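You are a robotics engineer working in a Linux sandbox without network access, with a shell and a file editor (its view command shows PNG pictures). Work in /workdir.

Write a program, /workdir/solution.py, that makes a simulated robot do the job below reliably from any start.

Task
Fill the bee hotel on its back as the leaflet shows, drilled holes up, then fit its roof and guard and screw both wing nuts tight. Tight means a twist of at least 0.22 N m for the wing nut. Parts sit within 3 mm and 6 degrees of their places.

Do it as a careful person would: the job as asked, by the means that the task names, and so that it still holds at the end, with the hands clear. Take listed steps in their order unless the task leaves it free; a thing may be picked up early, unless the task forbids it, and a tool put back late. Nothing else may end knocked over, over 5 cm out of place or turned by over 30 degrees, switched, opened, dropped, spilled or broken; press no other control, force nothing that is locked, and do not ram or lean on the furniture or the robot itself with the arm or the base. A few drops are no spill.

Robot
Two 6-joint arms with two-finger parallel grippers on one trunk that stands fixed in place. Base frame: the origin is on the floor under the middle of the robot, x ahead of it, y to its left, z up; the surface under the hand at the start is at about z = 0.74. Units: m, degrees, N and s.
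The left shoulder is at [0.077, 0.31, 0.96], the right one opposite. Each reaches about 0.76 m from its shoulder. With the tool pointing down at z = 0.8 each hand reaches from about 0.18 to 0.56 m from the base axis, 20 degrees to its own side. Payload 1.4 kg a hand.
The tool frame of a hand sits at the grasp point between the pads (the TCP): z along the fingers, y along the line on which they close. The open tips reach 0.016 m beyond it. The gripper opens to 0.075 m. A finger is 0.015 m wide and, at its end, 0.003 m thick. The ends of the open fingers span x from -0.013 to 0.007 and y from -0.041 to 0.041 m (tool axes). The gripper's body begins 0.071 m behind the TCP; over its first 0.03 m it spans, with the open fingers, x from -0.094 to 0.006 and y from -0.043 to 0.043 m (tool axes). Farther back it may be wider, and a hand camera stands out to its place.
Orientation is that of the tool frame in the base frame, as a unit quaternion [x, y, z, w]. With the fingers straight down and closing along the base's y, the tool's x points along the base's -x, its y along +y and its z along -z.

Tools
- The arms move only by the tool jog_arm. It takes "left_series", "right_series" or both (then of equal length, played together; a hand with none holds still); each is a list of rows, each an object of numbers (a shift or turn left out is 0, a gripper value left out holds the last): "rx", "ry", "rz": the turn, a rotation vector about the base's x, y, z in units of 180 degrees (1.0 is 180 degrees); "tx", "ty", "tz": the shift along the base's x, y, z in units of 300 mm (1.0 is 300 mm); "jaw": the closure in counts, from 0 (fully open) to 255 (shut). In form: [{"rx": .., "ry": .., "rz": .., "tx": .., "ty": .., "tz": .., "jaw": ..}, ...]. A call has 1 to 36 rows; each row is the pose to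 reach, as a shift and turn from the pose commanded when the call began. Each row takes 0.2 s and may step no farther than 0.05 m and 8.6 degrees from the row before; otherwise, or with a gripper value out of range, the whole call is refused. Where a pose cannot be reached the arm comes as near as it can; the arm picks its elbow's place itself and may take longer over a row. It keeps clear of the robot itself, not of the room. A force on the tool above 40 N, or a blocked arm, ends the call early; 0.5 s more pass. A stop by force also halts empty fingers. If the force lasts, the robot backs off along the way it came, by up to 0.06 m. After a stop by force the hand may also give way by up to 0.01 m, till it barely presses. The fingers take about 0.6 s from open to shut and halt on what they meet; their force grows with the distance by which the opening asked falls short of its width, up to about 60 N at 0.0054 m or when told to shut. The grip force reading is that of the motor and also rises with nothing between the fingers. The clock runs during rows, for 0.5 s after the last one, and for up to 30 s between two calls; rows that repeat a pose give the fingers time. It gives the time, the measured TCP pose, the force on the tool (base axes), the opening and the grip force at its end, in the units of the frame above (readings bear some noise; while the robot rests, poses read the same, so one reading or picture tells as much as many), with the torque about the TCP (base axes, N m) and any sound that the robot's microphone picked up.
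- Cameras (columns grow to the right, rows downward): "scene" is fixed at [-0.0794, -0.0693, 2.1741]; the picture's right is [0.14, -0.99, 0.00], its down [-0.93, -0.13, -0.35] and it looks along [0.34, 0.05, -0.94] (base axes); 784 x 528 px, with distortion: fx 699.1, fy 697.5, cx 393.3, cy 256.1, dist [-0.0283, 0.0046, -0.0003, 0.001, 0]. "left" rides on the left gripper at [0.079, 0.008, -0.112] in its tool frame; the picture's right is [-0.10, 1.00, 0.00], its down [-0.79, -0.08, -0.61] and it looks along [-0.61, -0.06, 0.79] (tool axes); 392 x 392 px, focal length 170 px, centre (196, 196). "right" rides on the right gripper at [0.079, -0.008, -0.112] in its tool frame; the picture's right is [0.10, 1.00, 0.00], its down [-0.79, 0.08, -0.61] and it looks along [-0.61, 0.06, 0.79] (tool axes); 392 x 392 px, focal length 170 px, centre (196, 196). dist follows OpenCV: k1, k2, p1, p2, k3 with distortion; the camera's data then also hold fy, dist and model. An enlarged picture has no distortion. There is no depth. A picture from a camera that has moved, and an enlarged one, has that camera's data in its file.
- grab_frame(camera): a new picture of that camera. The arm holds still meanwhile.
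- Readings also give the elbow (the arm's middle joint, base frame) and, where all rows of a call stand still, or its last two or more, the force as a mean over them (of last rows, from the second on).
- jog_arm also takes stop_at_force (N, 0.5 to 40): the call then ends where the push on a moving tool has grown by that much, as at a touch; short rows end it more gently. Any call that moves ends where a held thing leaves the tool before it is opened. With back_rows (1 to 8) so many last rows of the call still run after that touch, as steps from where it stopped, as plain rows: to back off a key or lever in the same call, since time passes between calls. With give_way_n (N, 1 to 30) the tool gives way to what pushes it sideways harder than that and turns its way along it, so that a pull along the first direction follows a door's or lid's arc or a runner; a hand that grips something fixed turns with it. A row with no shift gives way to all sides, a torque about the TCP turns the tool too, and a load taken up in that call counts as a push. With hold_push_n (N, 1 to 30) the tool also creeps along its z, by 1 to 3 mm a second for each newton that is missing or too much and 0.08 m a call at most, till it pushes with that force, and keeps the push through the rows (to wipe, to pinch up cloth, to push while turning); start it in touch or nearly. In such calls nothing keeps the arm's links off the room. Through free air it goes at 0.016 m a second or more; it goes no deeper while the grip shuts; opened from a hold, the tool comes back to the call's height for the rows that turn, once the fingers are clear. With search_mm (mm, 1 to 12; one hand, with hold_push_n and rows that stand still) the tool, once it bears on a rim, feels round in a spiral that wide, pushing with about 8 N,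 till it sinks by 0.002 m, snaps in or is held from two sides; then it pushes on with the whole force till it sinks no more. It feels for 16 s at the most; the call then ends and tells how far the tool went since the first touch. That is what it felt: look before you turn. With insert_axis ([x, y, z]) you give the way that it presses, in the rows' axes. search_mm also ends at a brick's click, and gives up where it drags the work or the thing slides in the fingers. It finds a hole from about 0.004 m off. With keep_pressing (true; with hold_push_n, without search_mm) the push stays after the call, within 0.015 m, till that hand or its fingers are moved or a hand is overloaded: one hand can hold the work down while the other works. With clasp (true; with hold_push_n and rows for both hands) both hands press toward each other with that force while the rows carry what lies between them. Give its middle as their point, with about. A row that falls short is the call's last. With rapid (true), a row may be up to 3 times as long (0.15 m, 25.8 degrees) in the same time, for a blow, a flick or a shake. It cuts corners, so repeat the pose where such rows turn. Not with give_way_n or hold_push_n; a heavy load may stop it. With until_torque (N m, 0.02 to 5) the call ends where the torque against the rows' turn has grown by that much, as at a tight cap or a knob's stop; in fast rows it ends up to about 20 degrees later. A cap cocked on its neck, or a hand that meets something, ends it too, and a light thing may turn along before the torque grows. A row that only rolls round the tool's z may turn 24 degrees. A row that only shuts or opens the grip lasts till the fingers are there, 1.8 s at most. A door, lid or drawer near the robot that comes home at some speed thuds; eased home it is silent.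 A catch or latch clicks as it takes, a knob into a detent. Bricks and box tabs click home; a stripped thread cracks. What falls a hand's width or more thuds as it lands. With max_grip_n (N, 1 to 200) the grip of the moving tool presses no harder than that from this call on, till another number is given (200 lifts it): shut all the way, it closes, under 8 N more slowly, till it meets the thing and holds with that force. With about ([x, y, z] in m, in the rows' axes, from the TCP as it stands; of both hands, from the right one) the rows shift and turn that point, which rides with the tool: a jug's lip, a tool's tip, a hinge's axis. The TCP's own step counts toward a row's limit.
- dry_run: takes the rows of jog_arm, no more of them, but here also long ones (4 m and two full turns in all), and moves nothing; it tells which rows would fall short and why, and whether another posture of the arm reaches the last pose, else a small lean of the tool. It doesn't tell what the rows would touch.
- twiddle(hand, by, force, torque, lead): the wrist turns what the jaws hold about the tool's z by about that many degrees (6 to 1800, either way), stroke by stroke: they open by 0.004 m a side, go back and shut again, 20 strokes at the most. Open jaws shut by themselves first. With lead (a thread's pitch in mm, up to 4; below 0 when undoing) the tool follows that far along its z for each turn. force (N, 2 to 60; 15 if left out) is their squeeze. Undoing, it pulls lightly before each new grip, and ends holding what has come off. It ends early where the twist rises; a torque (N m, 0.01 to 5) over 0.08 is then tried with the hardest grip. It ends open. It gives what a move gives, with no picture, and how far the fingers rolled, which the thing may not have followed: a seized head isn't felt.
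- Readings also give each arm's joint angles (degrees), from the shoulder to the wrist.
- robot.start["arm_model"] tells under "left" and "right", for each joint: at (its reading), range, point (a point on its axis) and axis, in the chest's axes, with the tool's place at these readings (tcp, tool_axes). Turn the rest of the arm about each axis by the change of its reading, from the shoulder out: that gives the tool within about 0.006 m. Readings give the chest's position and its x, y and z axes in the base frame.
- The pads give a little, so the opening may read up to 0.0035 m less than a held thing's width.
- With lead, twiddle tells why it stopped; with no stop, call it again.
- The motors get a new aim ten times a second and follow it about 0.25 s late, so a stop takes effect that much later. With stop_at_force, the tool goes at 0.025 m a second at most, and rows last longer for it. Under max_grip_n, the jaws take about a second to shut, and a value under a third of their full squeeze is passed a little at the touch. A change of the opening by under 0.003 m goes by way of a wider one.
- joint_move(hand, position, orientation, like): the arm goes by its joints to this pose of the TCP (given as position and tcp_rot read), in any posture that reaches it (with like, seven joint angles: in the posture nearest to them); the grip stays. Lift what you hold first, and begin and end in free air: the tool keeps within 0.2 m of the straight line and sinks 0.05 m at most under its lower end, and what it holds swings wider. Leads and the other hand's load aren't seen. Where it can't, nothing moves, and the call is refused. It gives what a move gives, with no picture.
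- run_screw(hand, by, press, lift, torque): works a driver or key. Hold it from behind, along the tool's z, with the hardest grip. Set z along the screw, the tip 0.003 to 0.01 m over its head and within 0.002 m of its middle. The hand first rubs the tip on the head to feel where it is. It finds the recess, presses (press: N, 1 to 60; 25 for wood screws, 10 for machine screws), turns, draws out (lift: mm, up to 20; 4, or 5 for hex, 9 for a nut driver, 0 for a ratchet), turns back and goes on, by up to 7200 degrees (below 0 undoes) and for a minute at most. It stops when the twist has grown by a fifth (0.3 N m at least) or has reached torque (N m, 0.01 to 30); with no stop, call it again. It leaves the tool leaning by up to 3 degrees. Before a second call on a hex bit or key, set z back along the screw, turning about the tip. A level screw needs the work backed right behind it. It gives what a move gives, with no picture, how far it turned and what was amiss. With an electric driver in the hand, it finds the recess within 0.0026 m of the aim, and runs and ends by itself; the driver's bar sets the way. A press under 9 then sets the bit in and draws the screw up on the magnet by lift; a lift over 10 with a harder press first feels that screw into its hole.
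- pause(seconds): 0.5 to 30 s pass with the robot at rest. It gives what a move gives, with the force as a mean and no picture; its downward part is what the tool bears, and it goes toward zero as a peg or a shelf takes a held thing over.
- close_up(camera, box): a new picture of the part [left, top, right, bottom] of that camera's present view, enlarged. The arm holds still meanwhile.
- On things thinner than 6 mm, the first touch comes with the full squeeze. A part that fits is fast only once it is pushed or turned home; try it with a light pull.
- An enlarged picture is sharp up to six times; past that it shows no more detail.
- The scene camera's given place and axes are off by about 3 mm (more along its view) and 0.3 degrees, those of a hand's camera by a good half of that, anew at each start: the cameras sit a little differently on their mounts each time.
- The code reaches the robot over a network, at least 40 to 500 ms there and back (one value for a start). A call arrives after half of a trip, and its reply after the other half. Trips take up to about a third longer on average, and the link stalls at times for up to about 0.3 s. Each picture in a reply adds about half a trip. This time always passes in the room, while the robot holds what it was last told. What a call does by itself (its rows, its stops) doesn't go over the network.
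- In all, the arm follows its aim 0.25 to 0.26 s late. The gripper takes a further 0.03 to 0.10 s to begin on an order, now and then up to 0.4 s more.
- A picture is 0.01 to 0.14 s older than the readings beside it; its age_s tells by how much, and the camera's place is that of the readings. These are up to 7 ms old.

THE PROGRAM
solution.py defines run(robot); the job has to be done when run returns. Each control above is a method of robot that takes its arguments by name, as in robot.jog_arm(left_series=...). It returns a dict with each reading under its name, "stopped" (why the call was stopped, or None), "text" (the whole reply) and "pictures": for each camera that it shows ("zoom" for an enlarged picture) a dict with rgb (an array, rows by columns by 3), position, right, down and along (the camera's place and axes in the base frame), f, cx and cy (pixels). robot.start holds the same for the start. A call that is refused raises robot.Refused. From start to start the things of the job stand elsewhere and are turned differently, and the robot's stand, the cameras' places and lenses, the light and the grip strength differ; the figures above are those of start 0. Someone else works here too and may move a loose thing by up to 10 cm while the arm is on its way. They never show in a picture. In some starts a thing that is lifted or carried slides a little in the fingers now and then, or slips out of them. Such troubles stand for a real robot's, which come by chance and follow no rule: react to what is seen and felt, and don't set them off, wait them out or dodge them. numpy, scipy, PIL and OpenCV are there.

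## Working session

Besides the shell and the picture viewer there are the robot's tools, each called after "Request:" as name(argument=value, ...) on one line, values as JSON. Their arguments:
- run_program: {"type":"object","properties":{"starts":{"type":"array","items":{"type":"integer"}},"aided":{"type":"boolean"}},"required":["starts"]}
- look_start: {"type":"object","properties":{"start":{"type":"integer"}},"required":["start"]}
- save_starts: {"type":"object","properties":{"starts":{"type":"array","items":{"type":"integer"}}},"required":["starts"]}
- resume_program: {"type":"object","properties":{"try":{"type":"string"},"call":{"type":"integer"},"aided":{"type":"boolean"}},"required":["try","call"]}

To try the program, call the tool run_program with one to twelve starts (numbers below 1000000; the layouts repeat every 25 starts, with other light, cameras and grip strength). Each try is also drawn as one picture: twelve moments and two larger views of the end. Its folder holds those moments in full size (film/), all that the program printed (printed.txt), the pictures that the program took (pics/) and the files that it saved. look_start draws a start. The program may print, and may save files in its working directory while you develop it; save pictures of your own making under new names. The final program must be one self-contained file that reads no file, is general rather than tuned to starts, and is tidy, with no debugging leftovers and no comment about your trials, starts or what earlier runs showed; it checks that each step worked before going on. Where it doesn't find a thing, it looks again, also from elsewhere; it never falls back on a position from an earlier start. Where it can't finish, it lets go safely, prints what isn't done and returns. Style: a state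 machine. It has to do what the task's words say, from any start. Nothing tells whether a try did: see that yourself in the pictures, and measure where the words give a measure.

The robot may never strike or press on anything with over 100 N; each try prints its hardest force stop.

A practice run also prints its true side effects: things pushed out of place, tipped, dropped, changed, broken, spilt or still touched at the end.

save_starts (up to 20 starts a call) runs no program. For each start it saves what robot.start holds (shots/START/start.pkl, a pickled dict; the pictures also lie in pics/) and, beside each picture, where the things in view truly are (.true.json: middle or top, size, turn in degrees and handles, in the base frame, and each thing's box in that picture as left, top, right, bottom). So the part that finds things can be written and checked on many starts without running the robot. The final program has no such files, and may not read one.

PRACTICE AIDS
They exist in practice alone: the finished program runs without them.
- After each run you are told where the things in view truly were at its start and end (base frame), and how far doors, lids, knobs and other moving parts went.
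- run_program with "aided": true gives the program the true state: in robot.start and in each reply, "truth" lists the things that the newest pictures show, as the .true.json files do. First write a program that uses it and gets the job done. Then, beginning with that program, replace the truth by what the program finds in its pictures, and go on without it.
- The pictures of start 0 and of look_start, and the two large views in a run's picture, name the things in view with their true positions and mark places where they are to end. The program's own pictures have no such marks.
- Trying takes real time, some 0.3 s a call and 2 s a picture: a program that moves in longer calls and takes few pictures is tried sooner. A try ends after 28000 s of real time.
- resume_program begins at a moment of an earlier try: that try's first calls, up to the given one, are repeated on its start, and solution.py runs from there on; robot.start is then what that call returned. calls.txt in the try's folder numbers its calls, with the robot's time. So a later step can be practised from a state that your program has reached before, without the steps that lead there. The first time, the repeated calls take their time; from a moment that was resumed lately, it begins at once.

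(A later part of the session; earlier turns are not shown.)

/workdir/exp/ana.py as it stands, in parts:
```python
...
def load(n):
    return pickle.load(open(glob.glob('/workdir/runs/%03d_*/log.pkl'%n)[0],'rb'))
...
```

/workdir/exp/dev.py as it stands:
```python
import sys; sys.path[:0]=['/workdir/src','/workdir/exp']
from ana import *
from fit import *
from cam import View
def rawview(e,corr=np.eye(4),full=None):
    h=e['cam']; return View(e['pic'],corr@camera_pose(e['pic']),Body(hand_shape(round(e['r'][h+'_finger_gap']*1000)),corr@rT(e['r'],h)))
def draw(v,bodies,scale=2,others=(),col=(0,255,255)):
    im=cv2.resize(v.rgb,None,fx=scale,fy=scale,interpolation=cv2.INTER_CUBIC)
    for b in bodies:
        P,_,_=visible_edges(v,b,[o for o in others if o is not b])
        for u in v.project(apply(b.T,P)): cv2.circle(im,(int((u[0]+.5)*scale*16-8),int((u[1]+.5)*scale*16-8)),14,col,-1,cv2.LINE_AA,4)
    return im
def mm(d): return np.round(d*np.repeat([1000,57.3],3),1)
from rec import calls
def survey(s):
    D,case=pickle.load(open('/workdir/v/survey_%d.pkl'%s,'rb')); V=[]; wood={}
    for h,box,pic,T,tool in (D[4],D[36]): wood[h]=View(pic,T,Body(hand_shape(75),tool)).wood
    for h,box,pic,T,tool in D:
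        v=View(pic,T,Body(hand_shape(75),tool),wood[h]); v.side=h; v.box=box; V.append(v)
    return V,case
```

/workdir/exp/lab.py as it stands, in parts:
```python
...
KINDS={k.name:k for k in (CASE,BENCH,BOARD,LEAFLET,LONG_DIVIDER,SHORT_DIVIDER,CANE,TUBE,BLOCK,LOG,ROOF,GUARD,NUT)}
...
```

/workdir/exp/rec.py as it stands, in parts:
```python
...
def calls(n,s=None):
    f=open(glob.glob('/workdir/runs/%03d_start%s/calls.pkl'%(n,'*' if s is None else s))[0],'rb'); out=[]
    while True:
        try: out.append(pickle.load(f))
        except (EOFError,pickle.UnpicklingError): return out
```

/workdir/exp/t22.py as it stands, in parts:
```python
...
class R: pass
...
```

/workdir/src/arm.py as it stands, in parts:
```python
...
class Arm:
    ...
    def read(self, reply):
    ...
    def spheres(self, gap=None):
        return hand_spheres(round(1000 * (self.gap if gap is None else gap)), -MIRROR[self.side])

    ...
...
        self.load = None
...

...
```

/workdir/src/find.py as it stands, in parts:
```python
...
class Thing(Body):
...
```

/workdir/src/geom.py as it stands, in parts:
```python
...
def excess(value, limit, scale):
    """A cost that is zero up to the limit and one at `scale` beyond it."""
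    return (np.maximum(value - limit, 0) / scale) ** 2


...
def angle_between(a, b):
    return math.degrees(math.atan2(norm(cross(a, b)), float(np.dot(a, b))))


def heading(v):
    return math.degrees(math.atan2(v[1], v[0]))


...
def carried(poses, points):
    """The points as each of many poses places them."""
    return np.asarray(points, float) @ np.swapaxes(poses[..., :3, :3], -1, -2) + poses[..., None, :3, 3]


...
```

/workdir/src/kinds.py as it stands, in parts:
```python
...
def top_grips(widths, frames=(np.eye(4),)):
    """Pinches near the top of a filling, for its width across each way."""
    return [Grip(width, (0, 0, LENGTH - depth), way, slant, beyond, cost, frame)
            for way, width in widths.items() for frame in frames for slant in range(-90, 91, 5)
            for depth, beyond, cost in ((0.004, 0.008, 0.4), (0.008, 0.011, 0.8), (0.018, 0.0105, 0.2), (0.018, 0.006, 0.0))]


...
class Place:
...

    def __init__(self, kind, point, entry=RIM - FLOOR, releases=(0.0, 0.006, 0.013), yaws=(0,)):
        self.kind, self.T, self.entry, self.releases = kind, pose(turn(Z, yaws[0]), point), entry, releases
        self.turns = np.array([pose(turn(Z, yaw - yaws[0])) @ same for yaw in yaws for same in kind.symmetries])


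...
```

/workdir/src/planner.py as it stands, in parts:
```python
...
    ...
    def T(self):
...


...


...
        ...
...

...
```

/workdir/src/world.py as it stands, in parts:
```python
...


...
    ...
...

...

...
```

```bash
                raise Setback(stop)
        return True

    def check_load(self, doubt):
        if self.load is not None and doubt:
            self.read(self.robot.pause(seconds=1.5))
        if self.load is not None and self.gap < self.load.width - 0.006:
            raise Slip(f"the {self.load.thing.kind.name} left the fingers")

    def jump(self, q):
        """Go by the joints; afterwards the commanded pose is known exactly."""
        T = forward(self.side, q)
        self.read(self.robot.joint_move(hand=self.side, position=T[:3, 3].tolist(),
                                        orientation=matrix_quat(T[:3, :3]).tolist()))
        self.aim = np.array(q)

    def timed(self, corners, speed=1.0):
        """Rows from the present command through these joint angles that start and end gently."""
        fine = joint_steps([self.aim] + list(corners))
        poses = [forward(self.side, q) for q in fine]
        cost = np.cumsum([0] + [row_cost(a, b) for a, b in zip(poses, poses[1:])]) / speed
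        count = 1
        while True:
            pace = np.minimum(np.minimum(np.arange(count) + 1, count - np.arange(count)) / 3, 1)
            if pace.sum() >= cost[-1]:
                break
            count += 1
        marks = np.cumsum(pace) / pace.sum() * cost[-1]
        return list(np.stack([np.interp(marks, cost, joint) for joint in np.transpose(fine)], 1))

    def travel(self, corners, rest=0, gap=None):
        """Swing through these joint angles, and wait for `rest` rows at the last."""
        aims = [self.command(q) for q in corners]
        aims[-1] += FRICTION_BAND * np.sign(aims[-1] - ([self.aim] + aims)[-2])
        heavy = self.load is not None and self.load.weight > 1
        self.play(self.timed(aims, 0.5 if heavy else 1.0) + aims[-1:] * rest, gap)

    def settle(self, T, tolerance, tries=2):
        """Bring the tool to T: a fading shake works the joints out of their friction, and what remains is learnt."""
        q = self.joints(T)
        for _ in range(tries):
            aim = self.command(q)
            self.play(self.timed([aim]) + list(aim + SHAKES))
            miss = norm((self.T - T)[:3, 3])
            self.sag = np.clip(self.sag + (q - self.q) * (1.0 if miss > 0.0015 else 0.6), -2.5, 2.5)
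            if miss < tolerance:
                break

    def glide(self, A, B, speed, rest=True):
        """Move the tool straight from A to B, leading it by the joints' friction; at rest the lead is dropped."""
        d = difference(B, A)
        count = max(2, math.ceil(max(norm(d[:3]), 0.15 * norm(d[3:])) / speed / ROW_TIME))
        line = self.joints(np.array([between(A, B, s) for s in np.linspace(0, 1, count + 1)]))
        if not np.isfinite(line).all():
            raise Setback("the way is out of reach")
        lead = FRICTION_BAND * np.clip((line[-1] - line[0]) / 0.4, -1, 1)
        path = [self.command(q) + lead for q in line[1:]]
        self.play(path + path[-1:] * 2 + ([path[-1] - lead] if rest else []))

    def push(self, force, twist=0.0):
        """Press down and twist clockwise from where the tool is, without forcing it sideways."""
        aim = self.command(self.q, vec(0, 0, -force, 0, 0, -twist))
        self.play(self.timed([aim], 0.3) + [aim] * 2)

    def open(self, gap):
        self.load = None
        self.play([self.aim], gap)

    def shut(self, force):
        self.play([self.aim], 0.0, max_grip_n=force)
'''
s=s.replace('''class Arm:
''','''def joint_steps(corners):
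    """The joint angles at every few degrees along a way."""
    steps = [np.array(corners[0], float)]
    for a, b in zip(corners, corners[1:]):
        steps += list(np.linspace(a, b, int(np.abs(b - a).max() / 3) + 2)[1:])
    return steps


class Arm:
''')
open('src/arm.py','w').write(s)
E
cat > src/world.py <<'E'
from find import *
from arm import *

TOUCHING, ROOMY, FAR_OFF = 0.002, 0.012, 0.03
BLOCKER_COST = 15.0
UNSEEN_TOP = TABLE + 0.078
PROBE = 0.008


def placed(T, spheres):
    return np.column_stack([apply(T, spheres[:, :3]), spheres[:, 3]])


def gaps(poses, spheres, bodies, most=FAR_OFF):
    """For each pose of the spheres, their least distance to each body, up to `most`."""
    centres = carried(poses, spheres[:, :3]).reshape(-1, 3)
    radii = np.tile(spheres[:, 3], len(poses))
    low, high, reach = centres.min(0), centres.max(0), most + spheres[:, 3].max()
    found = np.full((len(poses), len(bodies)), most)
    for k, body in enumerate(bodies):
        if norm(body.middle - body.middle.clip(low, high)) < body.shape.radius + reach:
            local = body.local(centres)
            near = np.flatnonzero((np.abs(local - body.shape.middle) - body.shape.half).max(1) < radii + most)
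            for part in np.array_split(near, len(near) // 8000 + 1) if len(near) else ():
                np.minimum.at(found[:, k], part // len(spheres), body.shape.distance(local[part]) - radii[part])
    return found


def lowest(poses, spheres):
    return (carried(poses, spheres[:, :3])[..., 2] - spheres[:, 3]).min(-1)


class World:
    """All that is known of the table: the things on it and the room between them."""

    def __init__(self):
        self.things = [Thing(TRUNK, np.eye(4))]
        self.reserved = []

    def one(self, kind):
        return next((thing for thing in self.things if thing.kind is kind), None)

    def loose(self, kind):
        return [thing for thing in self.things if thing.kind is kind and thing.seat is None]

    def hotel(self):
        """The case and the parts fitted to it."""
        return [thing for thing in self.things if thing.kind is CASE or thing.seat is not None]

    def without(self, *things):
        return [thing for thing in self.things if thing not in things]

    def solids(self, *but):
        """The things that can hide others."""
        return [thing for thing in self.without(*but) if thing.kind not in (TRUNK, BENCH, BOARD)]

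    def move(self, thing, T):
        """Note a thing's new pose; the parts of the hotel go together."""
        case = self.one(CASE)
        if thing.seat is not None:
            thing, T = case, T @ inv(thing.seat)
        thing.T = T
        for part in self.things:
            if part.seat is not None:
                part.T = case.T @ part.seat

    def crowding(self, poses, spheres, others, target=None, roomy=ROOMY):
        """What it costs to be at each pose among the others, and which loose ones would first have to go.

        The table, the tray and the thing to be gripped may be approached very closely."""
        room = np.column_stack([gaps(poses, spheres, others, roomy), lowest(poses, spheres) - TABLE])
        room += TOUCHING * np.array([other.kind in GROUND or other is target for other in others] + [True])
        stays = np.array([other.kind in (*FIXED, CASE) or other.seat is not None or other is target for other in others] + [True])
        blocked = room < TOUCHING
        cost = excess(-room.clip(TOUCHING), -roomy, 0.45 * roomy).sum(1) + BLOCKER_COST * blocked.sum(1)
        cost[(blocked & stays).any(1)] = np.inf
        return cost, [[others[k] for k in np.flatnonzero(row)] for row in blocked[:, :-1]]

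    def spots(self, arm, thing, radius, count=6):
        """Level, free places in easy reach of the arm where a thing of this radius can be set down, with their costs."""
        x, y = np.meshgrid(np.arange(0.2, 0.56, 0.012), np.arange(-0.72, 0.72, 0.012))
        points = np.stack([x.ravel(), y.ravel(), np.full(x.size, TABLE)], 1)
        away = np.linalg.norm((points - ARM_BASE[arm.side])[:, :2], axis=1)
        x, y, _ = self.one(BENCH).local(points).T
        keep = (np.abs(away - 0.37) < 0.13) & (np.minimum(x - TABLE_FRONT, np.minimum(TABLE_LEFT - y, y - TABLE_RIGHT)) > radius + 0.03)
        points, cost = points[keep], excess(np.abs(away[keep] - 0.37), 0.03, 0.05)
        ground = [other for other in self.things if other.kind in GROUND]
        for slab in ground:
            points[(np.abs(slab.local(points)[:, :2]) < np.subtract(TRAY_HALF, radius + PROBE)).all(1), 2] = TRAY
        steps = np.linspace(-radius, radius, round(radius / PROBE) + 2)
        disc = np.array([(a, b, PROBE + 0.001, PROBE) for a in steps for b in steps if math.hypot(a, b) < radius + PROBE])
        poses = shifted(np.eye(4), points)
        cost[gaps(poses, disc, ground, 0.001).min(1) < 0] = np.inf
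        others = [other for other in self.solids(thing) if other.seat is None] + self.reserved
        room = gaps(poses, vec(0, 0, 0.01, radius)[None], others, 0.07).min(1)
        cost += np.where(room > 0.015, excess(-room, -0.07, 0.025), np.inf)
        found = []
        while len(found) < count and np.isfinite(cost).any():
            best = np.argmin(cost)
            found.append((points[best], cost[best]))
            cost[np.linalg.norm(points - points[best], axis=1) < 0.045] = np.inf
        return found

    def route(self, arm, goal, gap=None):
        """Corners of a way for the arm to these joint angles: up, across above everything, and down."""
        spheres, others, level = arm.spheres(max(arm.gap, gap or 0)), self.things, UNSEEN_TOP
        if arm.load is not None:
            spheres = np.vstack([spheres, placed(arm.load.T, arm.load.thing.shape.spheres)])
            others = self.without(arm.load.thing)
            if arm.load.thing.kind is CASE:
                others, level = self.without(*self.hotel()), TABLE + 0.03
        middle = arm.station(0.33, -MIRROR[arm.side] * heading(arm.tool((arm.q + goal) / 2)[:3, 3] - ARM_BASE[arm.side]), 20, 1.12)
        for height in level + np.arange(0.008, 0.16, 0.015):
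            up, down = rise(arm, arm.q, spheres, height), rise(arm, goal, spheres, height)[::-1]
            for detour in ([], [middle]):
                poses = np.array([arm.tool(q) for q in joint_steps([up[-1], *detour, down[0]])])
                room = gaps(poses, spheres, others)
                needed = [min(0.018, room[0, k] - 0.002, room[-1, k] - 0.002) if other.kind in (TRUNK, LEAFLET) else 0.018
                          for k, other in enumerate(others)]
                if lowest(poses, spheres).min() > level and (room > needed).all():
                    return up[1:] + detour + down
        raise Setback("there is no free way for the arm")


def rise(arm, q, spheres, height):
    """Joint angles from q straight up till the spheres are above the height; the hand leans out where it has to."""
    corners, T = [q], arm.tool(q)
    across = cross(unit((T[:3, 3] - ARM_BASE[arm.side]) * (1, 1, 0)), Z)
    while lowest(T, spheres) < height - 0.001:
        T = shifted(T, min(0.025, height - lowest(T, spheres)) * Z)
        poses = np.array([turned(T, turn(across, lean), T[:3, 3]) for lean in range(0, 25, 3)])
        reached = np.flatnonzero(joint_margin(arm.joints(poses)) > 1.5)
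        if not len(reached):
            break
        T = poses[reached[0]]
        corners.append(arm.joints(T))
    return corners
E
cat > src/planner.py <<'E'
from world import *

HOVER, LOOK_HEIGHT = 0.04, 0.011
SPARE_GAPS, RELEASE_GAP = (0.022, 0.011), 0.009
REGRIP_COST = 9.0
COMPARTMENTS = [(a * 0.055, b * 0.045, 0) for a in (-1, 1) for b in (-1, 1)]


class Goals:
    """Poses at which a thing may be let go, with what each costs and the things that lie in its way."""

    def __init__(self, poses, costs, place=None, blockers=None):
        self.poses, self.costs, self.place = np.array(poses).reshape(-1, 4, 4), np.array(costs, float), place
        self.blockers = blockers or [[]] * len(self.costs)


class Transfer:
    """One pick and one release. `frame` is the thing's own frame turned by a symmetry, `hand` the tool's pose in it."""

    def __init__(self, arm, thing, grip, frame, hand, gap, release):
        self.arm, self.thing, self.grip, self.frame, self.hand, self.gap = arm, thing, grip, frame, hand, gap
        self.release, self.cost, self.blockers = release, release.cost, list(release.blockers)

    @property
    def T(self):
        return self.thing.T @ self.frame @ self.hand


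class Release:
    """Where a held thing is to be let go: in its place, or on the table when that is None."""

    def __init__(self, cost=np.inf, T=None, place=None, gap=None, blockers=()):
        self.cost, self.T, self.place, self.gap, self.blockers = cost, T, place, gap, blockers


def way_out(hands):
    """The direction in which open fingers leave a thing: upward, along their pads."""
    closing = hands[..., :3, 1]
    up = Z - closing * closing[..., 2:]
    return up / np.linalg.norm(up, axis=-1, keepdims=True).clip(1e-6)


def lean_of(hands):
    return np.degrees(np.arccos(np.clip(-hands[..., 2, 2], -1, 1)))


def strain(arm, hands, lift, easy_lean, most_lean):
    """What each tool pose costs the arm, which also has to reach it lifted; infinite where it can't."""
    cost, lean = np.full(hands.shape[:-2], np.inf), lean_of(hands)
    keep = lean < most_lean
    q = arm.joints(hands[keep])
    margin = np.minimum(joint_margin(q), joint_margin(arm.joints(shifted(hands[keep], lift * Z))))
    cost[keep] = np.where(margin > 2.5, excess(-margin, -14, 7) + (q[:, 5] / 150) ** 2 + (lean[keep] / easy_lean) ** 2, np.inf)
    return cost


def cheapest(costs, count):
    order = np.argsort(costs, axis=None)[:count]
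    return order[np.isfinite(costs.ravel()[order])]


class Planner:
    """Chooses the arm, the grip and the goal for the next move of a thing."""

    def __init__(self, world, arms):
        self.world, self.arms, self.failures = world, arms, []

    def shun(self, hand):
        """Make poses like this one, at which a step has failed, dearer."""
        self.failures.append(hand)

    def shunned(self, hands):
        cost = np.zeros(hands.shape[:-2])
        for failed in self.failures:
            near = np.linalg.norm(hands[..., :3, 3] - failed[:3, 3], axis=-1) < 0.025
            cost += 2.0 * near * ((hands[..., :3, :3] * failed[:3, :3]).sum((-1, -2)) > 2.85)
        return cost

    def insertions(self, thing, place):
        seat = self.world.one(CASE).T @ place.T
        others = [other for other in self.world.without(thing, *self.world.hotel()) if other.kind is not TRUNK]
        cost, blockers = self.world.crowding(seat[None], thing.shape.spheres, others, roomy=0.004)
        poses = [shifted(seat, height * Z) @ same for height in place.releases for same in place.turns]
        costs = np.repeat(cost + 60 * np.array(place.releases), len(place.turns))
        return Goals(poses, costs, place, blockers * len(poses))

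    def rests(self, arm, thing):
        """Ways to set a thing down: upright, or if need be lying with its top toward the arm."""
        kind, poses, costs = thing.kind, [], []
        tilts = (0, -12, 12, -22, 22) if kind is NUT else (0,)
        standing = [(turn(X, tilt), range(0, 360, 15), REGRIP_COST + abs(tilt) / 15) for tilt in tilts]
        lying = [(R @ same, None, 2.5 * REGRIP_COST) for R, _, _ in kind.postures[1:] for same in (UPRIGHT, turn(Z, 180))]
        for postures in (standing, lying):
            radius = max((np.linalg.norm(((kind.shape.corners - kind.shape.middle) @ R.T)[:, :2], axis=1).max()
                          for R, _, _ in postures), default=0)
            for spot, spot_cost in self.world.spots(arm, thing, radius) if postures else ():
                for R, yaws, cost in postures:
                    facing = heading(ARM_BASE[arm.side] - spot) - heading(R[:, 2])
                    for yaw in yaws or facing + np.arange(-45, 46, 15):
                        poses.append(kind.resting(turn(Z, yaw) @ R, *spot))
                        costs.append(cost + spot_cost)
        return Goals(poses, costs)

    def site_costs(self, poses):
        """How well the case would stand at each pose for the rest of the job, and what lies in its way there."""
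        def farthest(side, points):
            return np.linalg.norm(carried(poses, points)[..., :2] - ARM_BASE[side][:2], axis=-1).max(-1)

        world = self.world
        cost = excess(farthest("left", COMPARTMENTS), 0.44, 0.035) + excess(farthest("right", COMPARTMENTS), 0.48, 0.035)
        cost += excess(farthest("right", [(0, 0.125, 0)]), 0.46, 0.03)
        for stud in (vec(STUD_X, 0, 0), vec(-STUD_X, 0, 0)):
            cost += excess(np.minimum(*(farthest(side, [stud]) for side in ARM_BASE)), 0.41, 0.02)
        feet = CASE.shape.spheres[CASE.shape.spheres[:, 2] < 0.02] + (0, 0, 0.001, 0)
        eaves = placed(ROOF_PLACE.T, ROOF.shape.spheres[ROOF.shape.spheres[:, 2] < 0.02])
        front = carried(inv(world.one(BENCH).T) @ poses, np.vstack([feet, eaves])[:, :3])[..., 0].min(-1)
        cost += np.where(front > TABLE_FRONT + 0.005, excess(-front, -TABLE_FRONT - 0.03, 0.015), np.inf)
        others = world.without(*world.hotel())
        large = [other for other in others if other.kind in (*GROUND, LEAFLET, ROOF, GUARD)]
        small = [other for other in others if other not in large and other.kind is not TRUNK]
        blockers = [[] for _ in poses]
        for part in np.array_split(cheapest(cost, 900), 9):
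            if len(part):
                room = gaps(poses[part], np.vstack([feet, eaves]), large).min(1)
                cost[part] += np.where(room > 0.004, excess(-room, -0.02, 0.009), np.inf)
                room = gaps(poses[part], feet, small, 0.05)
                cost[part] += np.where(room < 0.015, 6.0, excess(-room, -0.05, 0.025)).sum(1)
                for k, row in zip(part, room < 0.015):
                    blockers[k] = [small[j] for j in np.flatnonzero(row)] or None
        cost[[row == [] for row in blockers]] = np.inf
        return cost, [row or [] for row in blockers]

    def sites(self):
        """The best poses for the case in the lane between the tray and the parts board."""
        case, bench = self.world.one(CASE), self.world.one(BENCH)
        places = [apply(bench.T, (x, y, 0))[:2] for x in np.arange(-0.11, 0.03, 0.015) for y in np.arange(-0.345, -0.23, 0.015)]
        turns = np.array([turn(Z, heading(bench.T[:, 0]) + yaw) for yaw in range(0, 360, 30)])
        poses = np.array([pose(R, (*place, TABLE)) for R in turns for place in places])
        cost, blockers = self.site_costs(poses)
        best = cheapest(cost + (1 - poses[:, :3, 0] @ case.T[:3, 0]), 60)
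        return Goals(poses[best], cost[best], None, [blockers[k] for k in best])

    def goal_strain(self, arm, goals, hand):
        """The cost of each goal for a thing held with the tool at `hand` in its frame, before looking at the room."""
        hands = goals.poses @ hand
        if goals.place is None:
            return goals.costs + strain(arm, hands, HOVER, 35, 70)
        return goals.costs + strain(arm, hands, goals.place.entry + LOOK_HEIGHT, 15, 33) + self.shunned(hands)

    def release(self, arm, thing, hand, width, options):
        """The best of the goals for a thing held with the tool at `hand` in its frame."""
        best = Release()
        others = self.world.without(*self.world.hotel()) if thing.kind is CASE else self.world.without(thing)
        for goals in options:
            costs = self.goal_strain(arm, goals, hand)
            chosen = cheapest(costs, 72)
            if len(chosen) and costs[chosen[0]] < best.cost:
                gap = min(width + (RELEASE_GAP if goals.place else SPARE_GAPS[0]), FULL_GAP)
                crowding, blockers = self.world.crowding(goals.poses[chosen] @ hand, arm.spheres(gap), others,
                                                         roomy=0.005 if goals.place else ROOMY)
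                k = np.argmin(costs[chosen] + crowding)
                if costs[chosen[k]] + crowding[k] < best.cost:
                    best = Release(costs[chosen[k]] + crowding[k], goals.poses[chosen[k]], goals.place, gap,
                                   goals.blockers[chosen[k]] + blockers[k])
        return best

    def transfer(self, arm, thing, options, limit):
        """The cheapest pick and release by this arm, if there is one under the limit."""
        kind, best = thing.kind, None
        hands = thing.T @ kind.symmetries[:, None] @ np.array([grip.skewed for grip in kind.grips])[:, None]
        picks = strain(arm, hands, 0.03, 35, 80) + (SKEWS / 9) ** 2 + (SKEWS != 0) + self.shunned(hands)
        picks += np.array([grip.cost for grip in kind.grips])[:, None, None]
        bounds = picks.min((1, 2))
        for k in np.flatnonzero(bounds < limit):
            bounds[k] += min(self.goal_strain(arm, goals, kind.grips[k].T).min(initial=np.inf) for goals in options)
        for k in np.argsort(bounds):
            if bounds[k] >= limit:
                break
            grip, chosen = kind.grips[k], cheapest(picks[k], 60)
            release = self.release(arm, thing, grip.T, grip.width, options)
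            for gap in sorted({min(grip.width + spare, FULL_GAP) for spare in SPARE_GAPS}, reverse=True):
                if release.cost + picks[k].min() >= limit:
                    break
                crowding, blockers = self.world.crowding(hands[k].reshape(-1, 4, 4)[chosen], arm.spheres(gap), self.world.things, thing)
                costs = picks[k].ravel()[chosen] + crowding + release.cost
                j = np.argmin(costs)
                if costs[j] < limit:
                    same, skew = divmod(chosen[j], len(SKEWS))
                    best = Transfer(arm, thing, grip, kind.symmetries[same], grip.skewed[skew], gap, release)
                    best.cost = limit = costs[j]
                    best.blockers += blockers[j]
        return best

    def options(self, arm, thing, place, sites):
        """The goals for a thing: its place, if that is due, and spots on the table; for the case, its sites."""
        if thing.kind is CASE:
            return [sites]
        return ([self.insertions(thing, place)] if place else []) + [self.rests(arm, thing)]

    def best(self, things, place=None, sites=None):
        """The cheapest transfer of any of the things, by either arm."""
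        best = None
        pairs = [(norm((thing.middle - ARM_BASE[arm.side])[:2]), thing, arm) for thing in things for arm in self.arms]
        pairs = sorted((entry for entry in pairs if entry[0] < 0.79), key=lambda entry: abs(entry[0] - 0.35))
        for direct in (True, False) if place else (False,):
            for _, thing, arm in pairs:
                limit = best.cost if best else 200.0
                if direct or limit > REGRIP_COST + 2:
                    options = [self.insertions(thing, place)] if direct else self.options(arm, thing, None, sites)
                    best = self.transfer(arm, thing, options, limit) or best
        return best
E
python - <<'E'
s=open('/workdir/src/find.py').read()
s=s.replace('''    """One of the things on the table, where it was last seen."""
''','''    """One of the things on the table, where it was last seen. A fitted part has its seat in the case's frame."""
''').replace("self.kind, self.quality = kind, quality","self.kind, self.quality, self.seat = kind, quality, None")
open('/workdir/src/find.py','w').write(s)
E
cat > exp/t22.py <<'E'
# offline planner run-through on the found layouts
from dev import *
from planner import *
from lab import KINDS
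import time
class R: pass
def describe(t):
    G=t.T; rel=t.release; H=rel.T@t.grip.T
    return '%s %-13s r%.2f lean %2.0f skew %2.0f gap %2.0f -> %s lean %2.0f dz %2.0f cost %4.1f(%4.1f) %s'%(t.arm.side[0],t.thing.kind.name,norm((t.thing.middle-ARM_BASE[t.arm.side])[:2]),lean_of(G),math.degrees(norm(difference(t.hand,t.grip.T)[3:])),t.gap*1e3,
      'place' if rel.place else 'spot(%.2f,%.2f,y%.0f t%.0f)'%(*rel.T[:2,3],heading(rel.T[:,0]),angle_between(rel.T[:3,2],Z)),lean_of(H),(rel.T[2,3]-TABLE-(rel.place.T[2,3] if rel.place else 0))*1e3,t.cost,rel.cost,[b.kind.name for b in t.blockers])
if __name__=='__main__':
  for s in map(int,sys.argv[1:]):
    r=R(); r.start=calls(15,s)[0][2]; arms=[Arm(r,h) for h in ARM_BASE]
    W=World(); W.things+=[Thing(KINDS[n],T,q) for n,T,q in pickle.load(open('/workdir/v/found_%d.pkl'%s,'rb'))]
    tr=truth(s)
    for t in tr:
        k=KINDS.get(t['name'])
        if k in (CANE,TUBE,BLOCK,LOG,LONG_DIVIDER) and not any(norm((x.middle-t['centre'])[:2])<.015 for x in W.loose(k)):
            for x in W.loose(k):
                if not any(norm((x.middle-u['centre'])[:2])<.015 for u in tr): W.things.remove(x)
            W.things.append(Thing(k,k.resting(turn(Z,t['yaw']),*t['centre'][:2],t['centre'][2]-.029)))
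    P=Planner(W,arms); places=list(PLACES); print('==',s); moved=False
    for step in range(40):
        if not places: break
        t0=time.time(); case=W.one(CASE); place=places[0]
        if not moved:
            sites=P.sites(); t=P.best([case],None,sites)
            print('   here %.1f best %.1f'%(P.site_costs(case.T[None])[0][0],sites.costs.min(initial=99)))
            if t: W.reserved=[Body(CASE.shape,t.release.T),Body(ROOF.shape,t.release.T@ROOF_PLACE.T)]
        else: t=P.best(W.loose(place.kind),place)
        if t and t.blockers: print('   blocked:',describe(t)); t=P.best(t.blockers[:1])
        if t is None:
            print('   NONE',place.kind.name,len(W.loose(place.kind))); places.pop(0); moved=True; continue
        if not t.release.place or t.cost>8 or len(sys.argv)==2: print('  ',describe(t),'%.1fs'%(time.time()-t0))
        if t.release.place:
            T=t.release.T.copy(); T[2,3]-=(T@pose(None,t.thing.shape.middle))[2,3]-(case.T@place.T@pose(None,t.thing.shape.middle))[2,3]
            t.thing.T=T; t.thing.seat=inv(case.T)@T; places.pop(0)
        else:
            T=t.release.T
            if t.thing.kind is NUT and T[2,2]>.8: T=NUT.resting(turn(Z,heading(T[:,0])),*T[:2,3],TABLE)
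            W.move(t.thing,T); moved|=t.thing is case
E
OMP_NUM_THREADS=1 python exp/t22.py 0
```

```text
== 0
   here 82.0 best 19.4
   blocked: r case          r0.51 lean 12 skew  7 gap 38 -> spot(0.36,-0.08,y-90 t0) lean 10 dz  0 cost 23.3(19.5) ['nesting tube']
   r nesting tube  r0.36 lean  0 skew  0 gap 46 -> spot(0.36,-0.56,y-45 t0) lean  0 dz  0 cost  9.0( 9.0) [] 0.3s
   here 82.0 best 13.4
   r case          r0.51 lean 12 skew  7 gap 38 -> spot(0.36,-0.08,y-90 t0) lean 10 dz  0 cost 17.3(13.5) [] 0.2s
   l long divider  r0.54 lean  7 skew  7 gap 30 -> place lean  0 dz  0 cost  3.7( 0.2) [] 0.0s
   l short divider r0.49 lean  0 skew  0 gap 30 -> place lean  0 dz  0 cost  1.4( 0.2) [] 0.0s
   l bamboo cane   r0.33 lean  0 skew  0 gap 40 -> spot(0.39,0.41,y15 t0) lean  0 dz  0 cost  9.0( 9.0) [] 4.3s
   l bamboo cane   r0.35 lean  0 skew  0 gap 40 -> spot(0.39,0.41,y15 t0) lean  0 dz  0 cost  9.0( 9.0) [] 4.1s
   l bamboo cane   r0.35 lean  0 skew  0 gap 40 -> spot(0.39,0.41,y15 t0) lean  0 dz  0 cost  9.0( 9.0) [] 3.9s
   l bamboo cane   r0.35 lean  0 skew  0 gap 40 -> spot(0.39,0.41,y15 t0) lean  0 dz  0 cost  9.0( 9.0) [] 4.1s
   l bamboo cane   r0.35 lean  0 skew  0 gap 40 -> spot(0.39,0.41,y15 t0) lean  0 dz  0 cost  9.0( 9.0) [] 3.6s
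   l bamboo cane   r0.35 lean  0 skew  0 gap 40 -> spot(0.39,0.41,y15 t0) lean  0 dz  0 cost  9.0( 9.0) [] 3.7s
   l bamboo cane   r0.35 lean  0 skew  0 gap 40 -> spot(0.39,0.41,y15 t0) lean  0 dz  0 cost  9.0( 9.0) [] 3.7s
   l bamboo cane   r0.35 lean  0 skew  0 gap 40 -> spot(0.39,0.41,y15 t0) lean  0 dz  0 cost  9.0( 9.0) [] 3.2s
   l bamboo cane   r0.35 lean  0 skew  0 gap 40 -> spot(0.39,0.41,y15 t0) lean  0 dz  0 cost  9.0( 9.0) [] 3.1s
   l bamboo cane   r0.35 lean  0 skew  0 gap 40 -> spot(0.39,0.41,y15 t0) lean  0 dz  0 cost  9.0( 9.0) [] 3.4s
   l bamboo cane   r0.35 lean  0 skew  0 gap 40 -> spot(0.39,0.41,y15 t0) lean  0 dz  0 cost  9.0( 9.0) [] 3.3s
   l bamboo cane   r0.35 lean  0 skew  0 gap 40 -> spot(0.39,0.41,y15 t0) lean  0 dz  0 cost  9.0( 9.0) [] 3.3s
   l bamboo cane   r0.35 lean  0 skew  0 gap 40 -> spot(0.39,0.41,y15 t0) lean  0 dz  0 cost  9.0( 9.0) [] 3.2s
   l bamboo cane   r0.35 lean  0 skew  0 gap 40 -> spot(0.39,0.41,y15 t0) lean  0 dz  0 cost  9.0( 9.0) [] 3.2s
   l bamboo cane   r0.35 lean  0 skew  0 gap 40 -> spot(0.39,0.41,y15 t0) lean  0 dz  0 cost  9.0( 9.0) [] 3.2s
   l bamboo cane   r0.35 lean  0 skew  0 gap 40 -> spot(0.39,0.41,y15 t0) lean  0 dz  0 cost  9.0( 9.0) [] 3.3s
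   l bamboo cane   r0.35 lean  0 skew  0 gap 40 -> spot(0.39,0.41,y15 t0) lean  0 dz  0 cost  9.0( 9.0) [] 3.7s
   l bamboo cane   r0.35 lean  0 skew  0 gap 40 -> spot(0.39,0.41,y15 t0) lean  0 dz  0 cost  9.0( 9.0) [] 3.8s
   l bamboo cane   r0.35 lean  0 skew  0 gap 40 -> spot(0.39,0.41,y15 t0) lean  0 dz  0 cost  9.0( 9.0) [] 4.3s
   l bamboo cane   r0.35 lean  0 skew  0 gap 40 -> spot(0.39,0.41,y15 t0) lean  0 dz  0 cost  9.0( 9.0) [] 4.3s
   l bamboo cane   r0.35 lean  0 skew  0 gap 40 -> spot(0.39,0.41,y15 t0) lean  0 dz  0 cost  9.0( 9.0) [] 4.4s
   l bamboo cane   r0.35 lean  0 skew  0 gap 40 -> spot(0.39,0.41,y15 t0) lean  0 dz  0 cost  9.0( 9.0) [] 4.5s
   l bamboo cane   r0.35 lean  0 skew  0 gap 40 -> spot(0.39,0.41,y15 t0) lean  0 dz  0 cost  9.0( 9.0) [] 4.5s
   l bamboo cane   r0.35 lean  0 skew  0 gap 40 -> spot(0.39,0.41,y15 t0) lean  0 dz  0 cost  9.0( 9.0) [] 4.3s
   l bamboo cane   r0.35 lean  0 skew  0 gap 40 -> spot(0.39,0.41,y15 t0) lean  0 dz  0 cost  9.0( 9.0) [] 4.0s
   l bamboo cane   r0.35 lean  0 skew  0 gap 40 -> spot(0.39,0.41,y15 t0) lean  0 dz  0 cost  9.0( 9.0) [] 3.8s
   l bamboo cane   r0.35 lean  0 skew  0 gap 40 -> spot(0.39,0.41,y15 t0) lean  0 dz  0 cost  9.0( 9.0) [] 4.0s
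   l bamboo cane   r0.35 lean  0 skew  0 gap 40 -> spot(0.39,0.41,y15 t0) lean  0 dz  0 cost  9.0( 9.0) [] 4.3s
   l bamboo cane   r0.35 lean  0 skew  0 gap 40 -> spot(0.39,0.41,y15 t0) lean  0 dz  0 cost  9.0( 9.0) [] 4.4s
   l bamboo cane   r0.35 lean  0 skew  0 gap 40 -> spot(0.39,0.41,y15 t0) lean  0 dz  0 cost  9.0( 9.0) [] 4.1s
   l bamboo cane   r0.35 lean  0 skew  0 gap 40 -> spot(0.39,0.41,y15 t0) lean  0 dz  0 cost  9.0( 9.0) [] 3.7s
   l bamboo cane   r0.35 lean  0 skew  0 gap 40 -> spot(0.39,0.41,y15 t0) lean  0 dz  0 cost  9.0( 9.0) [] 3.5s
   l bamboo cane   r0.35 lean  0 skew  0 gap 40 -> spot(0.39,0.41,y15 t0) lean  0 dz  0 cost  9.0( 9.0) [] 3.4s
   l bamboo cane   r0.35 lean  0 skew  0 gap 40 -> spot(0.39,0.41,y15 t0) lean  0 dz  0 cost  9.0( 9.0) [] 3.5s
   l bamboo cane   r0.35 lean  0 skew  0 gap 40 -> spot(0.39,0.41,y15 t0) lean  0 dz  0 cost  9.0( 9.0) [] 3.4s
   l bamboo cane   r0.35 lean  0 skew  0 gap 40 -> spot(0.39,0.41,y15 t0) lean  0 dz  0 cost  9.0( 9.0) [] 4.1s
```

```bash
cd /workdir; sed -i 's/releases=(0.0, 0.006, 0.013)/releases=(0.0, 0.009, 0.0165, 0.019)/' src/kinds.py; sed -i 's/chosen = cheapest(costs, 72)/chosen = cheapest(costs, 100)/' src/planner.py; sed -i 's/for step in range(40)/for step in range(30)/' exp/t22.py; OMP_NUM_THREADS=1 python exp/t22.py 0 | head -32
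```

```text
== 0
   here 82.0 best 19.4
   blocked: r case          r0.51 lean 12 skew  7 gap 38 -> spot(0.36,-0.08,y-90 t0) lean 10 dz  0 cost 23.3(19.5) ['nesting tube']
   r nesting tube  r0.36 lean  0 skew  0 gap 46 -> spot(0.36,-0.56,y-45 t0) lean  0 dz  0 cost  9.0( 9.0) [] 0.3s
   here 82.0 best 13.4
   r case          r0.51 lean 12 skew  7 gap 38 -> spot(0.36,-0.08,y-90 t0) lean 10 dz  0 cost 17.3(13.5) [] 0.2s
   l long divider  r0.54 lean  7 skew  7 gap 30 -> place lean  0 dz  0 cost  3.7( 0.2) [] 0.0s
   l short divider r0.49 lean  0 skew  0 gap 30 -> place lean  0 dz  0 cost  1.4( 0.2) [] 0.0s
   l bamboo cane   r0.33 lean  5 skew  0 gap 40 -> place lean  5 dz 16 cost  1.8( 1.4) [] 1.5s
   l bamboo cane   r0.39 lean  5 skew  0 gap 40 -> place lean  5 dz 16 cost  1.6( 1.2) [] 1.2s
   l bamboo cane   r0.28 lean  0 skew  0 gap 40 -> place lean  0 dz 16 cost  1.5( 1.1) [] 1.1s
   l bamboo cane   r0.32 lean  0 skew  0 gap 40 -> place lean  0 dz 16 cost  1.6( 1.2) [] 0.7s
   l bamboo cane   r0.48 lean  0 skew  0 gap 40 -> place lean  0 dz 16 cost  1.8( 1.1) [] 1.3s
   l bamboo cane   r0.43 lean 40 skew  0 gap 40 -> spot(0.31,0.56,y135 t0) lean 50 dz  0 cost 14.9(11.3) [] 6.0s
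   l bamboo cane   r0.36 lean  0 skew  0 gap 40 -> place lean  0 dz 19 cost  1.5( 1.1) [] 0.3s
   r nesting tube  r0.40 lean  0 skew  0 gap 46 -> place lean  0 dz 19 cost  1.5( 1.1) [] 0.7s
   l nesting tube  r0.28 lean 15 skew  0 gap 46 -> place lean 15 dz 19 cost  3.5( 2.9) [] 0.5s
   l nesting tube  r0.45 lean 20 skew  0 gap 46 -> place lean 20 dz 19 cost  4.5( 3.8) [] 0.3s
   l nesting tube  r0.35 lean 10 skew  0 gap 46 -> place lean 10 dz 19 cost  2.7( 2.2) [] 0.2s
   l drilled block r0.45 lean 10 skew  0 gap 73 -> place lean 10 dz 19 cost  2.2( 1.8) [] 0.1s
   l drilled block r0.43 lean 15 skew  0 gap 73 -> place lean 15 dz 19 cost  3.9( 3.0) [] 0.1s
   l birch log     r0.67 lean 45 skew  0 gap 72 -> spot(0.36,0.48,y30 t0) lean 45 dz  0 cost 13.0(10.7) [] 0.2s
   l birch log     r0.35 lean 10 skew  0 gap 72 -> place lean 10 dz 19 cost  2.1( 1.6) [] 0.3s
   r roof          r0.51 lean 12 skew  7 gap 31 -> place lean 10 dz -0 cost  4.3( 0.5) [] 0.0s
   r guard         r0.30 lean  3 skew  0 gap 33 -> place lean  0 dz -0 cost  0.3( 0.1) [] 0.0s
   r wing nut      r0.43 lean  0 skew  0 gap 36 -> place lean  0 dz  6 cost  2.0( 0.4) [] 0.0s
   NONE wing nut 0
```

```bash
cd /workdir; sed -i 's/way, slant, beyond, cost, frame)$/way, slant, beyond, cost + 40 * (width - min(widths.values())), frame)/' src/kinds.py; export OMP_NUM_THREADS=1; (python exp/t22.py 26 52 78 4 30 56 > v/p1.txt &  python exp/t22.py 7 33 59 10 36 > v/p2.txt; wait); cat v/p1.txt v/p2.txt | cut -c1-150 | grep -v '^   here' | uniq | sed 's/ dz .* cost/ cost/; s/bamboo //; s/nesting //; s/drilled //;s/  */ /g'
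```

```text
== 26
 l case r0.48 lean 0 skew 0 gap 38 -> spot(0.37,0.03,y60 t0) lean 0 cost 3.2( 2.6) [] 0.1s
 l tube r0.64 lean 40 skew 0 gap 46 -> spot(0.45,0.29,y0 t0) lean 40 cost 12.0(10.3) [] 0.4s
 l birch log r0.61 lean 20 skew 14 gap 72 -> place lean 15 cost 8.2( 2.5) [] 0.4s
 NONE roof 1
== 52
 blocked: l case r0.49 lean 0 skew 0 gap 38 -> spot(0.41,0.04,y60 t0) lean 0 cost 16.5(15.9) ['tube']
 l tube r0.37 lean 5 skew 0 gap 46 -> spot(0.45,0.29,y0 t0) lean 5 cost 9.1( 9.0) [] 0.4s
 l case r0.49 lean 0 skew 0 gap 38 -> spot(0.41,0.04,y60 t0) lean 0 cost 10.5( 9.9) [] 0.1s
 l tube r0.48 lean 45 skew 0 gap 46 -> spot(0.38,0.42,y-60 t0) lean 45 cost 13.5(10.8) [] 3.6s
 l tube r0.38 lean 40 skew 0 gap 46 -> spot(0.38,0.42,y105 t0) lean 50 cost 13.6(11.1) [] 1.9s
 l block r0.61 lean 33 skew 14 gap 51 -> place lean 30 cost 10.2( 5.2) [] 0.1s
 NONE roof 1
 NONE wing nut 0
== 78
 blocked: r case r0.51 lean 0 skew 0 gap 38 -> spot(0.36,0.01,y-90 t0) lean 0 cost 21.1(20.6) ['tube', 'nesting tube']
 l tube r0.40 lean 5 skew 0 gap 46 -> spot(0.31,0.56,y45 t0) lean 5 cost 9.5( 9.0) [] 0.7s
 blocked: r case r0.51 lean 0 skew 0 gap 38 -> spot(0.36,0.01,y-90 t0) lean 0 cost 15.1(14.6) ['tube']
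 l tube r0.33 lean 0 skew 0 gap 46 -> spot(0.38,0.20,y-15 t0) lean 0 cost 9.0( 9.0) [] 0.3s
 r case r0.51 lean 0 skew 0 gap 38 -> spot(0.36,0.01,y-90 t0) lean 0 cost 9.1( 8.6) [] 0.1s
 l cane r0.62 lean 20 skew 14 gap 40 -> place lean 15 cost 8.9( 2.4) [] 0.4s
== 4
 l case r0.43 lean 0 skew 0 gap 38 -> spot(0.36,0.01,y-90 t0) lean 0 cost 8.7( 8.3) [] 0.1s
 l tube r0.65 lean 45 skew 0 gap 46 -> spot(0.39,0.22,y-15 t0) lean 45 cost 12.7(10.7) [] 6.7s
 l tube r0.46 lean 45 skew 0 gap 46 -> spot(0.39,0.22,y75 t0) lean 45 cost 13.9(10.8) [] 8.1s
 l tube r0.25 lean 30 skew 0 gap 46 -> spot(0.44,0.22,y-15 t0) lean 60 cost 14.1(11.9) [] 4.1s
 NONE wing nut 2
== 30
 r case r0.44 lean 0 skew 0 gap 38 -> spot(0.38,0.00,y-120 t0) lean 0 cost 7.9( 7.5) [] 0.1s
 l cane r0.51 lean 40 skew 0 gap 40 -> spot(0.33,0.52,y120 t0) lean 50 cost 15.0(11.1) [] 2.0s
 l tube r0.64 lean 44 skew 0 gap 46 -> spot(0.31,0.58,y45 t0) lean 45 cost 12.2(10.7) [] 4.4s
 l tube r0.28 lean 29 skew 0 gap 35 -> spot(0.42,0.37,y30 t0) lean 65 cost 19.9(12.5) [] 5.1s
 l block r0.42 lean 25 skew 7 gap 73 -> spot(0.46,0.32,y-60 t0) lean 65 cost 19.1(13.4) [] 0.2s
 NONE roof 1
 NONE wing nut 0
== 56
 blocked: r case r0.48 lean 0 skew 0 gap 38 -> spot(0.41,-0.05,y120 t0) lean 0 cost 26.0(25.4) ['cane', 'tube']
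 l cane r0.39 lean 5 skew 0 gap 40 -> spot(0.38,0.13,y-30 t0) lean 5 cost 9.0( 9.0) [] 0.3s
 blocked: r case r0.48 lean 0 skew 0 gap 38 -> spot(0.41,-0.05,y120 t0) lean 0 cost 20.0(19.4) ['tube']
 r tube r0.40 lean 5 skew 0 gap 46 -> spot(0.31,-0.61,y-45 t0) lean 5 cost 9.4( 9.0) [] 0.4s
 r case r0.48 lean 0 skew 0 gap 38 -> spot(0.41,-0.05,y120 t0) lean 0 cost 13.9(13.4) [] 0.1s
 l block r0.60 lean 19 skew 21 gap 51 -> place lean 5 cost 10.9( 1.7) [] 0.1s
 NONE birch log 1
== 7
 r case r0.42 lean 0 skew 0 gap 38 -> spot(0.36,-0.03,y-90 t0) lean 0 cost 8.5( 8.1) [] 0.1s
 l cane r0.43 lean 30 skew 0 gap 40 -> spot(0.40,0.23,y-30 t0) lean 60 cost 15.5(12.0) [] 2.7s
 l tube r0.62 lean 23 skew 14 gap 46 -> place lean 20 cost 10.3( 3.4) [] 1.7s
 r tube r0.61 lean 50 skew 0 gap 46 -> spot(0.30,-0.55,y-120 t0) lean 40 cost 13.7(10.4) [] 4.1s
 NONE wing nut 1
== 33
 blocked: l case r0.49 lean 0 skew 0 gap 38 -> spot(0.41,0.06,y-90 t0) lean 0 cost 47.3(46.8) ['tube', 'cane']
 l tube r0.36 lean 5 skew 0 gap 46 -> spot(0.36,0.56,y45 t0) lean 5 cost 9.5( 9.0) [] 0.7s
 blocked: l case r0.49 lean 0 skew 0 gap 38 -> spot(0.41,0.06,y-90 t0) lean 0 cost 41.3(40.8) ['cane']
 r cane r0.43 lean 5 skew 0 gap 40 -> spot(0.37,-0.55,y-45 t0) lean 5 cost 9.5( 9.0) [] 0.5s
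 l case r0.49 lean 0 skew 0 gap 38 -> spot(0.41,0.06,y-90 t0) lean 0 cost 35.3(34.8) [] 0.2s
 l long divider r0.60 lean 21 skew 21 gap 30 -> place lean 0 cost 8.3( 0.1) [] 0.0s
 l tube r0.67 lean 50 skew 0 gap 46 -> spot(0.43,0.42,y15 t0) lean 50 cost 13.5(11.0) [] 0.3s
 l birch log r0.69 lean 55 skew 0 gap 72 -> spot(0.37,0.53,y30 t0) lean 55 cost 14.0(11.5) [] 0.2s
 r roof r0.60 lean 40 skew 28 gap 31 -> place lean 30 cost 21.3( 4.3) [] 0.0s
== 59
 r case r0.46 lean 0 skew 0 gap 38 -> spot(0.41,-0.06,y120 t0) lean 0 cost 18.0(17.5) [] 0.2s
 l block r0.67 lean 50 skew 0 gap 51 -> spot(0.36,0.48,y-60 t0) lean 50 cost 13.1(11.0) [] 0.1s
 r roof r0.55 lean 21 skew 21 gap 31 -> place lean 0 cost 10.4( 0.1) [] 0.0s
 NONE wing nut 0
== 10
 l case r0.48 lean 0 skew 0 gap 38 -> spot(0.41,-0.01,y61 t0) lean 0 cost 17.0(16.1) [] 0.2s
 l tube r0.29 lean 45 skew 0 gap 46 -> spot(0.31,0.54,y120 t0) lean 45 cost 13.8(10.7) [] 1.7s
 l block r0.53 lean 15 skew 28 gap 73 -> spot(0.37,0.51,y-29 t90) lean 15 cost 38.6(22.8) [] 0.2s
 l block r0.34 lean 45 skew 0 gap 73 -> spot(0.33,0.53,y120 t0) lean 45 cost 13.8(10.8) [] 0.2s
 r roof r0.55 lean 17 skew 14 gap 31 -> place lean 10 cost 9.1( 0.5) [] 0.0s
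 r wing nut r0.23 lean 4 skew 0 gap 57 -> spot(0.38,-0.56,y-129 t107) lean 8 cost 31.4(24.6) [] 0.1s
 r wing nut r0.40 lean 47 skew 0 gap 57 -> spot(0.36,-0.51,y165 t22) lean 38 cost 18.3(11.8) [] 0.1s
== 36
 r case r0.41 lean 0 skew 0 gap 38 -> spot(0.36,-0.03,y-90 t0) lean 0 cost 8.1( 7.6) [] 0.1s
 l cane r0.74 lean 66 skew 14 gap 40 -> spot(0.44,0.25,y0 t0) lean 65 cost 24.7(12.5) [] 0.1s
 l birch log r0.61 lean 34 skew 0 gap 72 -> spot(0.36,0.48,y30 t0) lean 45 cost 11.7(10.7) [] 0.4s
 NONE roof 1
```

```bash
cd /workdir; python - <<'E'
def sub(path,a,b):
    s=open(path).read(); assert a in s,(path,a); open(path,'w').write(s.replace(a,b,1))
sub('src/planner.py','''        cost = excess(farthest("left", COMPARTMENTS), 0.44, 0.035) + excess(farthest("right", COMPARTMENTS), 0.48, 0.035)
        cost += excess(farthest("right", [(0, 0.125, 0)]), 0.46, 0.03)
''','''        cost = excess(farthest("left", COMPARTMENTS), 0.46, 0.04) + excess(farthest("right", COMPARTMENTS), 0.48, 0.06)
        cost += excess(farthest("right", [(0, 0.125, 0)]), 0.47, 0.04)
''')
sub('src/planner.py','for side in ARM_BASE)), 0.41, 0.02)','for side in ARM_BASE)), 0.43, 0.015)')
sub('src/planner.py','''        front = carried(inv(world.one(BENCH).T) @ poses, np.vstack([feet, eaves])[:, :3])[..., 0].min(-1)
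        cost += np.where(front > TABLE_FRONT + 0.005, excess(-front, -TABLE_FRONT - 0.03, 0.015), np.inf)
''','''        for spheres, inset, scale in ((feet, 0.025, 0.012), (eaves, 0.005, 0.02)):
            front = carried(inv(world.one(BENCH).T) @ poses, spheres[:, :3])[..., 0].min(-1)
            cost += excess(TABLE_FRONT - front, -inset, scale)
''')
E
cat > exp/t23.py <<'E'
from t22 import *
import collections
def why(s,kind,idx=0):
    r=R(); r.start=calls(15,s)[0][2]; arms=[Arm(r,h) for h in ARM_BASE]
    W=World(); W.things+=[Thing(KINDS[n],T,q) for n,T,q in pickle.load(open('/workdir/v/found_%d.pkl'%s,'rb'))]
    P=Planner(W,arms)
    for th in W.loose(kind):
      print(s,kind.name,np.round(th.middle,3),'yaw %.0f tilt %.0f'%(heading(th.T[:,0]),angle_between(th.T[:3,2],Z)),'q%.2f'%th.quality)
      for arm in arms:
        hands=th.T@kind.symmetries[:,None]@np.array([g.skewed for g in kind.grips])[:,None]
        c=strain(arm,hands,.03,35,80); ok=np.isfinite(c)
        if not ok.any(): continue
        H=hands[ok]; gi=np.nonzero(ok)[0]; out=collections.Counter(); good=[]
        for h,g,cc in zip(H,gi,c[ok]):
            sp=arm.spheres(min(kind.grips[g].width+.022,.075)); room=np.r_[gaps(h[None],sp,W.things)[0],lowest(h,sp)-TABLE]
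            bad=tuple(sorted(set((W.things[k].kind.name if k<len(W.things) else 'table') for k in np.flatnonzero(room<0)))); out[bad]+=1
            if not bad: good.append((round(cc,1),int(lean_of(h)),int(lean_of(kind.grips[g].T))))
        print('  ',arm.side,dict(out.most_common(6)),sorted(good)[:8])
for a in sys.argv[1:]:
    s,k=a.split(':'); why(int(s),globals()[k])
E
OMP_NUM_THREADS=1 python exp/t23.py 26:ROOF 52:ROOF 30:ROOF 36:ROOF 56:LOG 4:NUT 7:NUT 2>&1 | sed 's/np.float64//g' | cut -c1-330
```

```text
26 roof [ 0.6 -0.3  0.8] yaw 155 tilt 5 q0.89
   right {(): 181, ('roof',): 8} [((0.2), 8, 10), ((0.2), 10, 0), ((0.2), 12, 10), ((0.2), 12, 10), ((0.2), 12, 10), ((0.3), 8, 10), ((0.3), 17, 0), ((0.3), 17, 0)]
52 roof [ 0.5 -0.4  0.8] yaw 165 tilt 8 q0.92
   right {(): 212, ('roof',): 19} [((0.0), 4, 10), ((0.0), 4, 10), ((0.0), 4, 10), ((0.1), 4, 10), ((0.1), 10, 10), ((0.1), 10, 10), ((0.1), 10, 10), ((0.2), 4, 10)]
30 roof [ 0.6 -0.3  0.8] yaw -39 tilt 4 q0.50
   right {(): 88, ('roof',): 34} [((0.6), 26, 29), ((0.6), 26, 29), ((0.6), 27, 29), ((0.6), 27, 29), ((0.6), 27, 29), ((0.7), 29, 29), ((0.7), 29, 29), ((0.7), 29, 29)]
36 roof [ 0.6 -0.4  0.8] yaw 77 tilt 1 q0.74
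   right {(): 310, ('roof',): 42} [((0.2), 7, 0), ((0.3), 6, 0), ((0.3), 12, 10), ((0.3), 12, 10), ((0.3), 12, 10), ((0.3), 12, 10), ((0.3), 12, 10), ((0.3), 12, 10)]
4 wing nut [ 0.4 -0.4  0.7] yaw 4 tilt 93 q0.89
   right {('roof', 'table'): 96, ('table',): 21, ('parts board', 'table'): 20, ('parts board', 'roof', 'table'): 13} []
4 wing nut [ 0.5 -0.1  0.7] yaw -116 tilt 107 q0.56
   left {('case', 'parts board', 'table'): 22, ('parts board', 'table'): 12, ('case', 'parts board'): 11, ('case', 'guard', 'parts board', 'table'): 7, ('case', 'table'): 2, ('parts board',): 1} []
   right {('case', 'parts board', 'table'): 57, ('parts board', 'table'): 47, ('case', 'parts board'): 22, ('parts board',): 18, ('case', 'guard', 'parts board', 'table'): 3, ('case', 'table'): 2} []
7 wing nut [ 0.4 -0.5  0.8] yaw 62 tilt 0 q0.81
   right {('parts board',): 52, (): 31, ('parts board', 'roof'): 26, ('parts board', 'table'): 22, ('roof',): 7} [((0.3), 0, 0), ((0.4), 6, 0), ((0.4), 7, 0), ((0.4), 9, 10), ((0.4), 10, 10), ((0.4), 10, 10), ((0.4), 12, 10), ((0.5), 12, 10)]
7 wing nut [ 0.2 -0.4  0.7] yaw -87 tilt 107 q0.64
   right {('table', 'trunk'): 100, ('trunk',): 31} []
```

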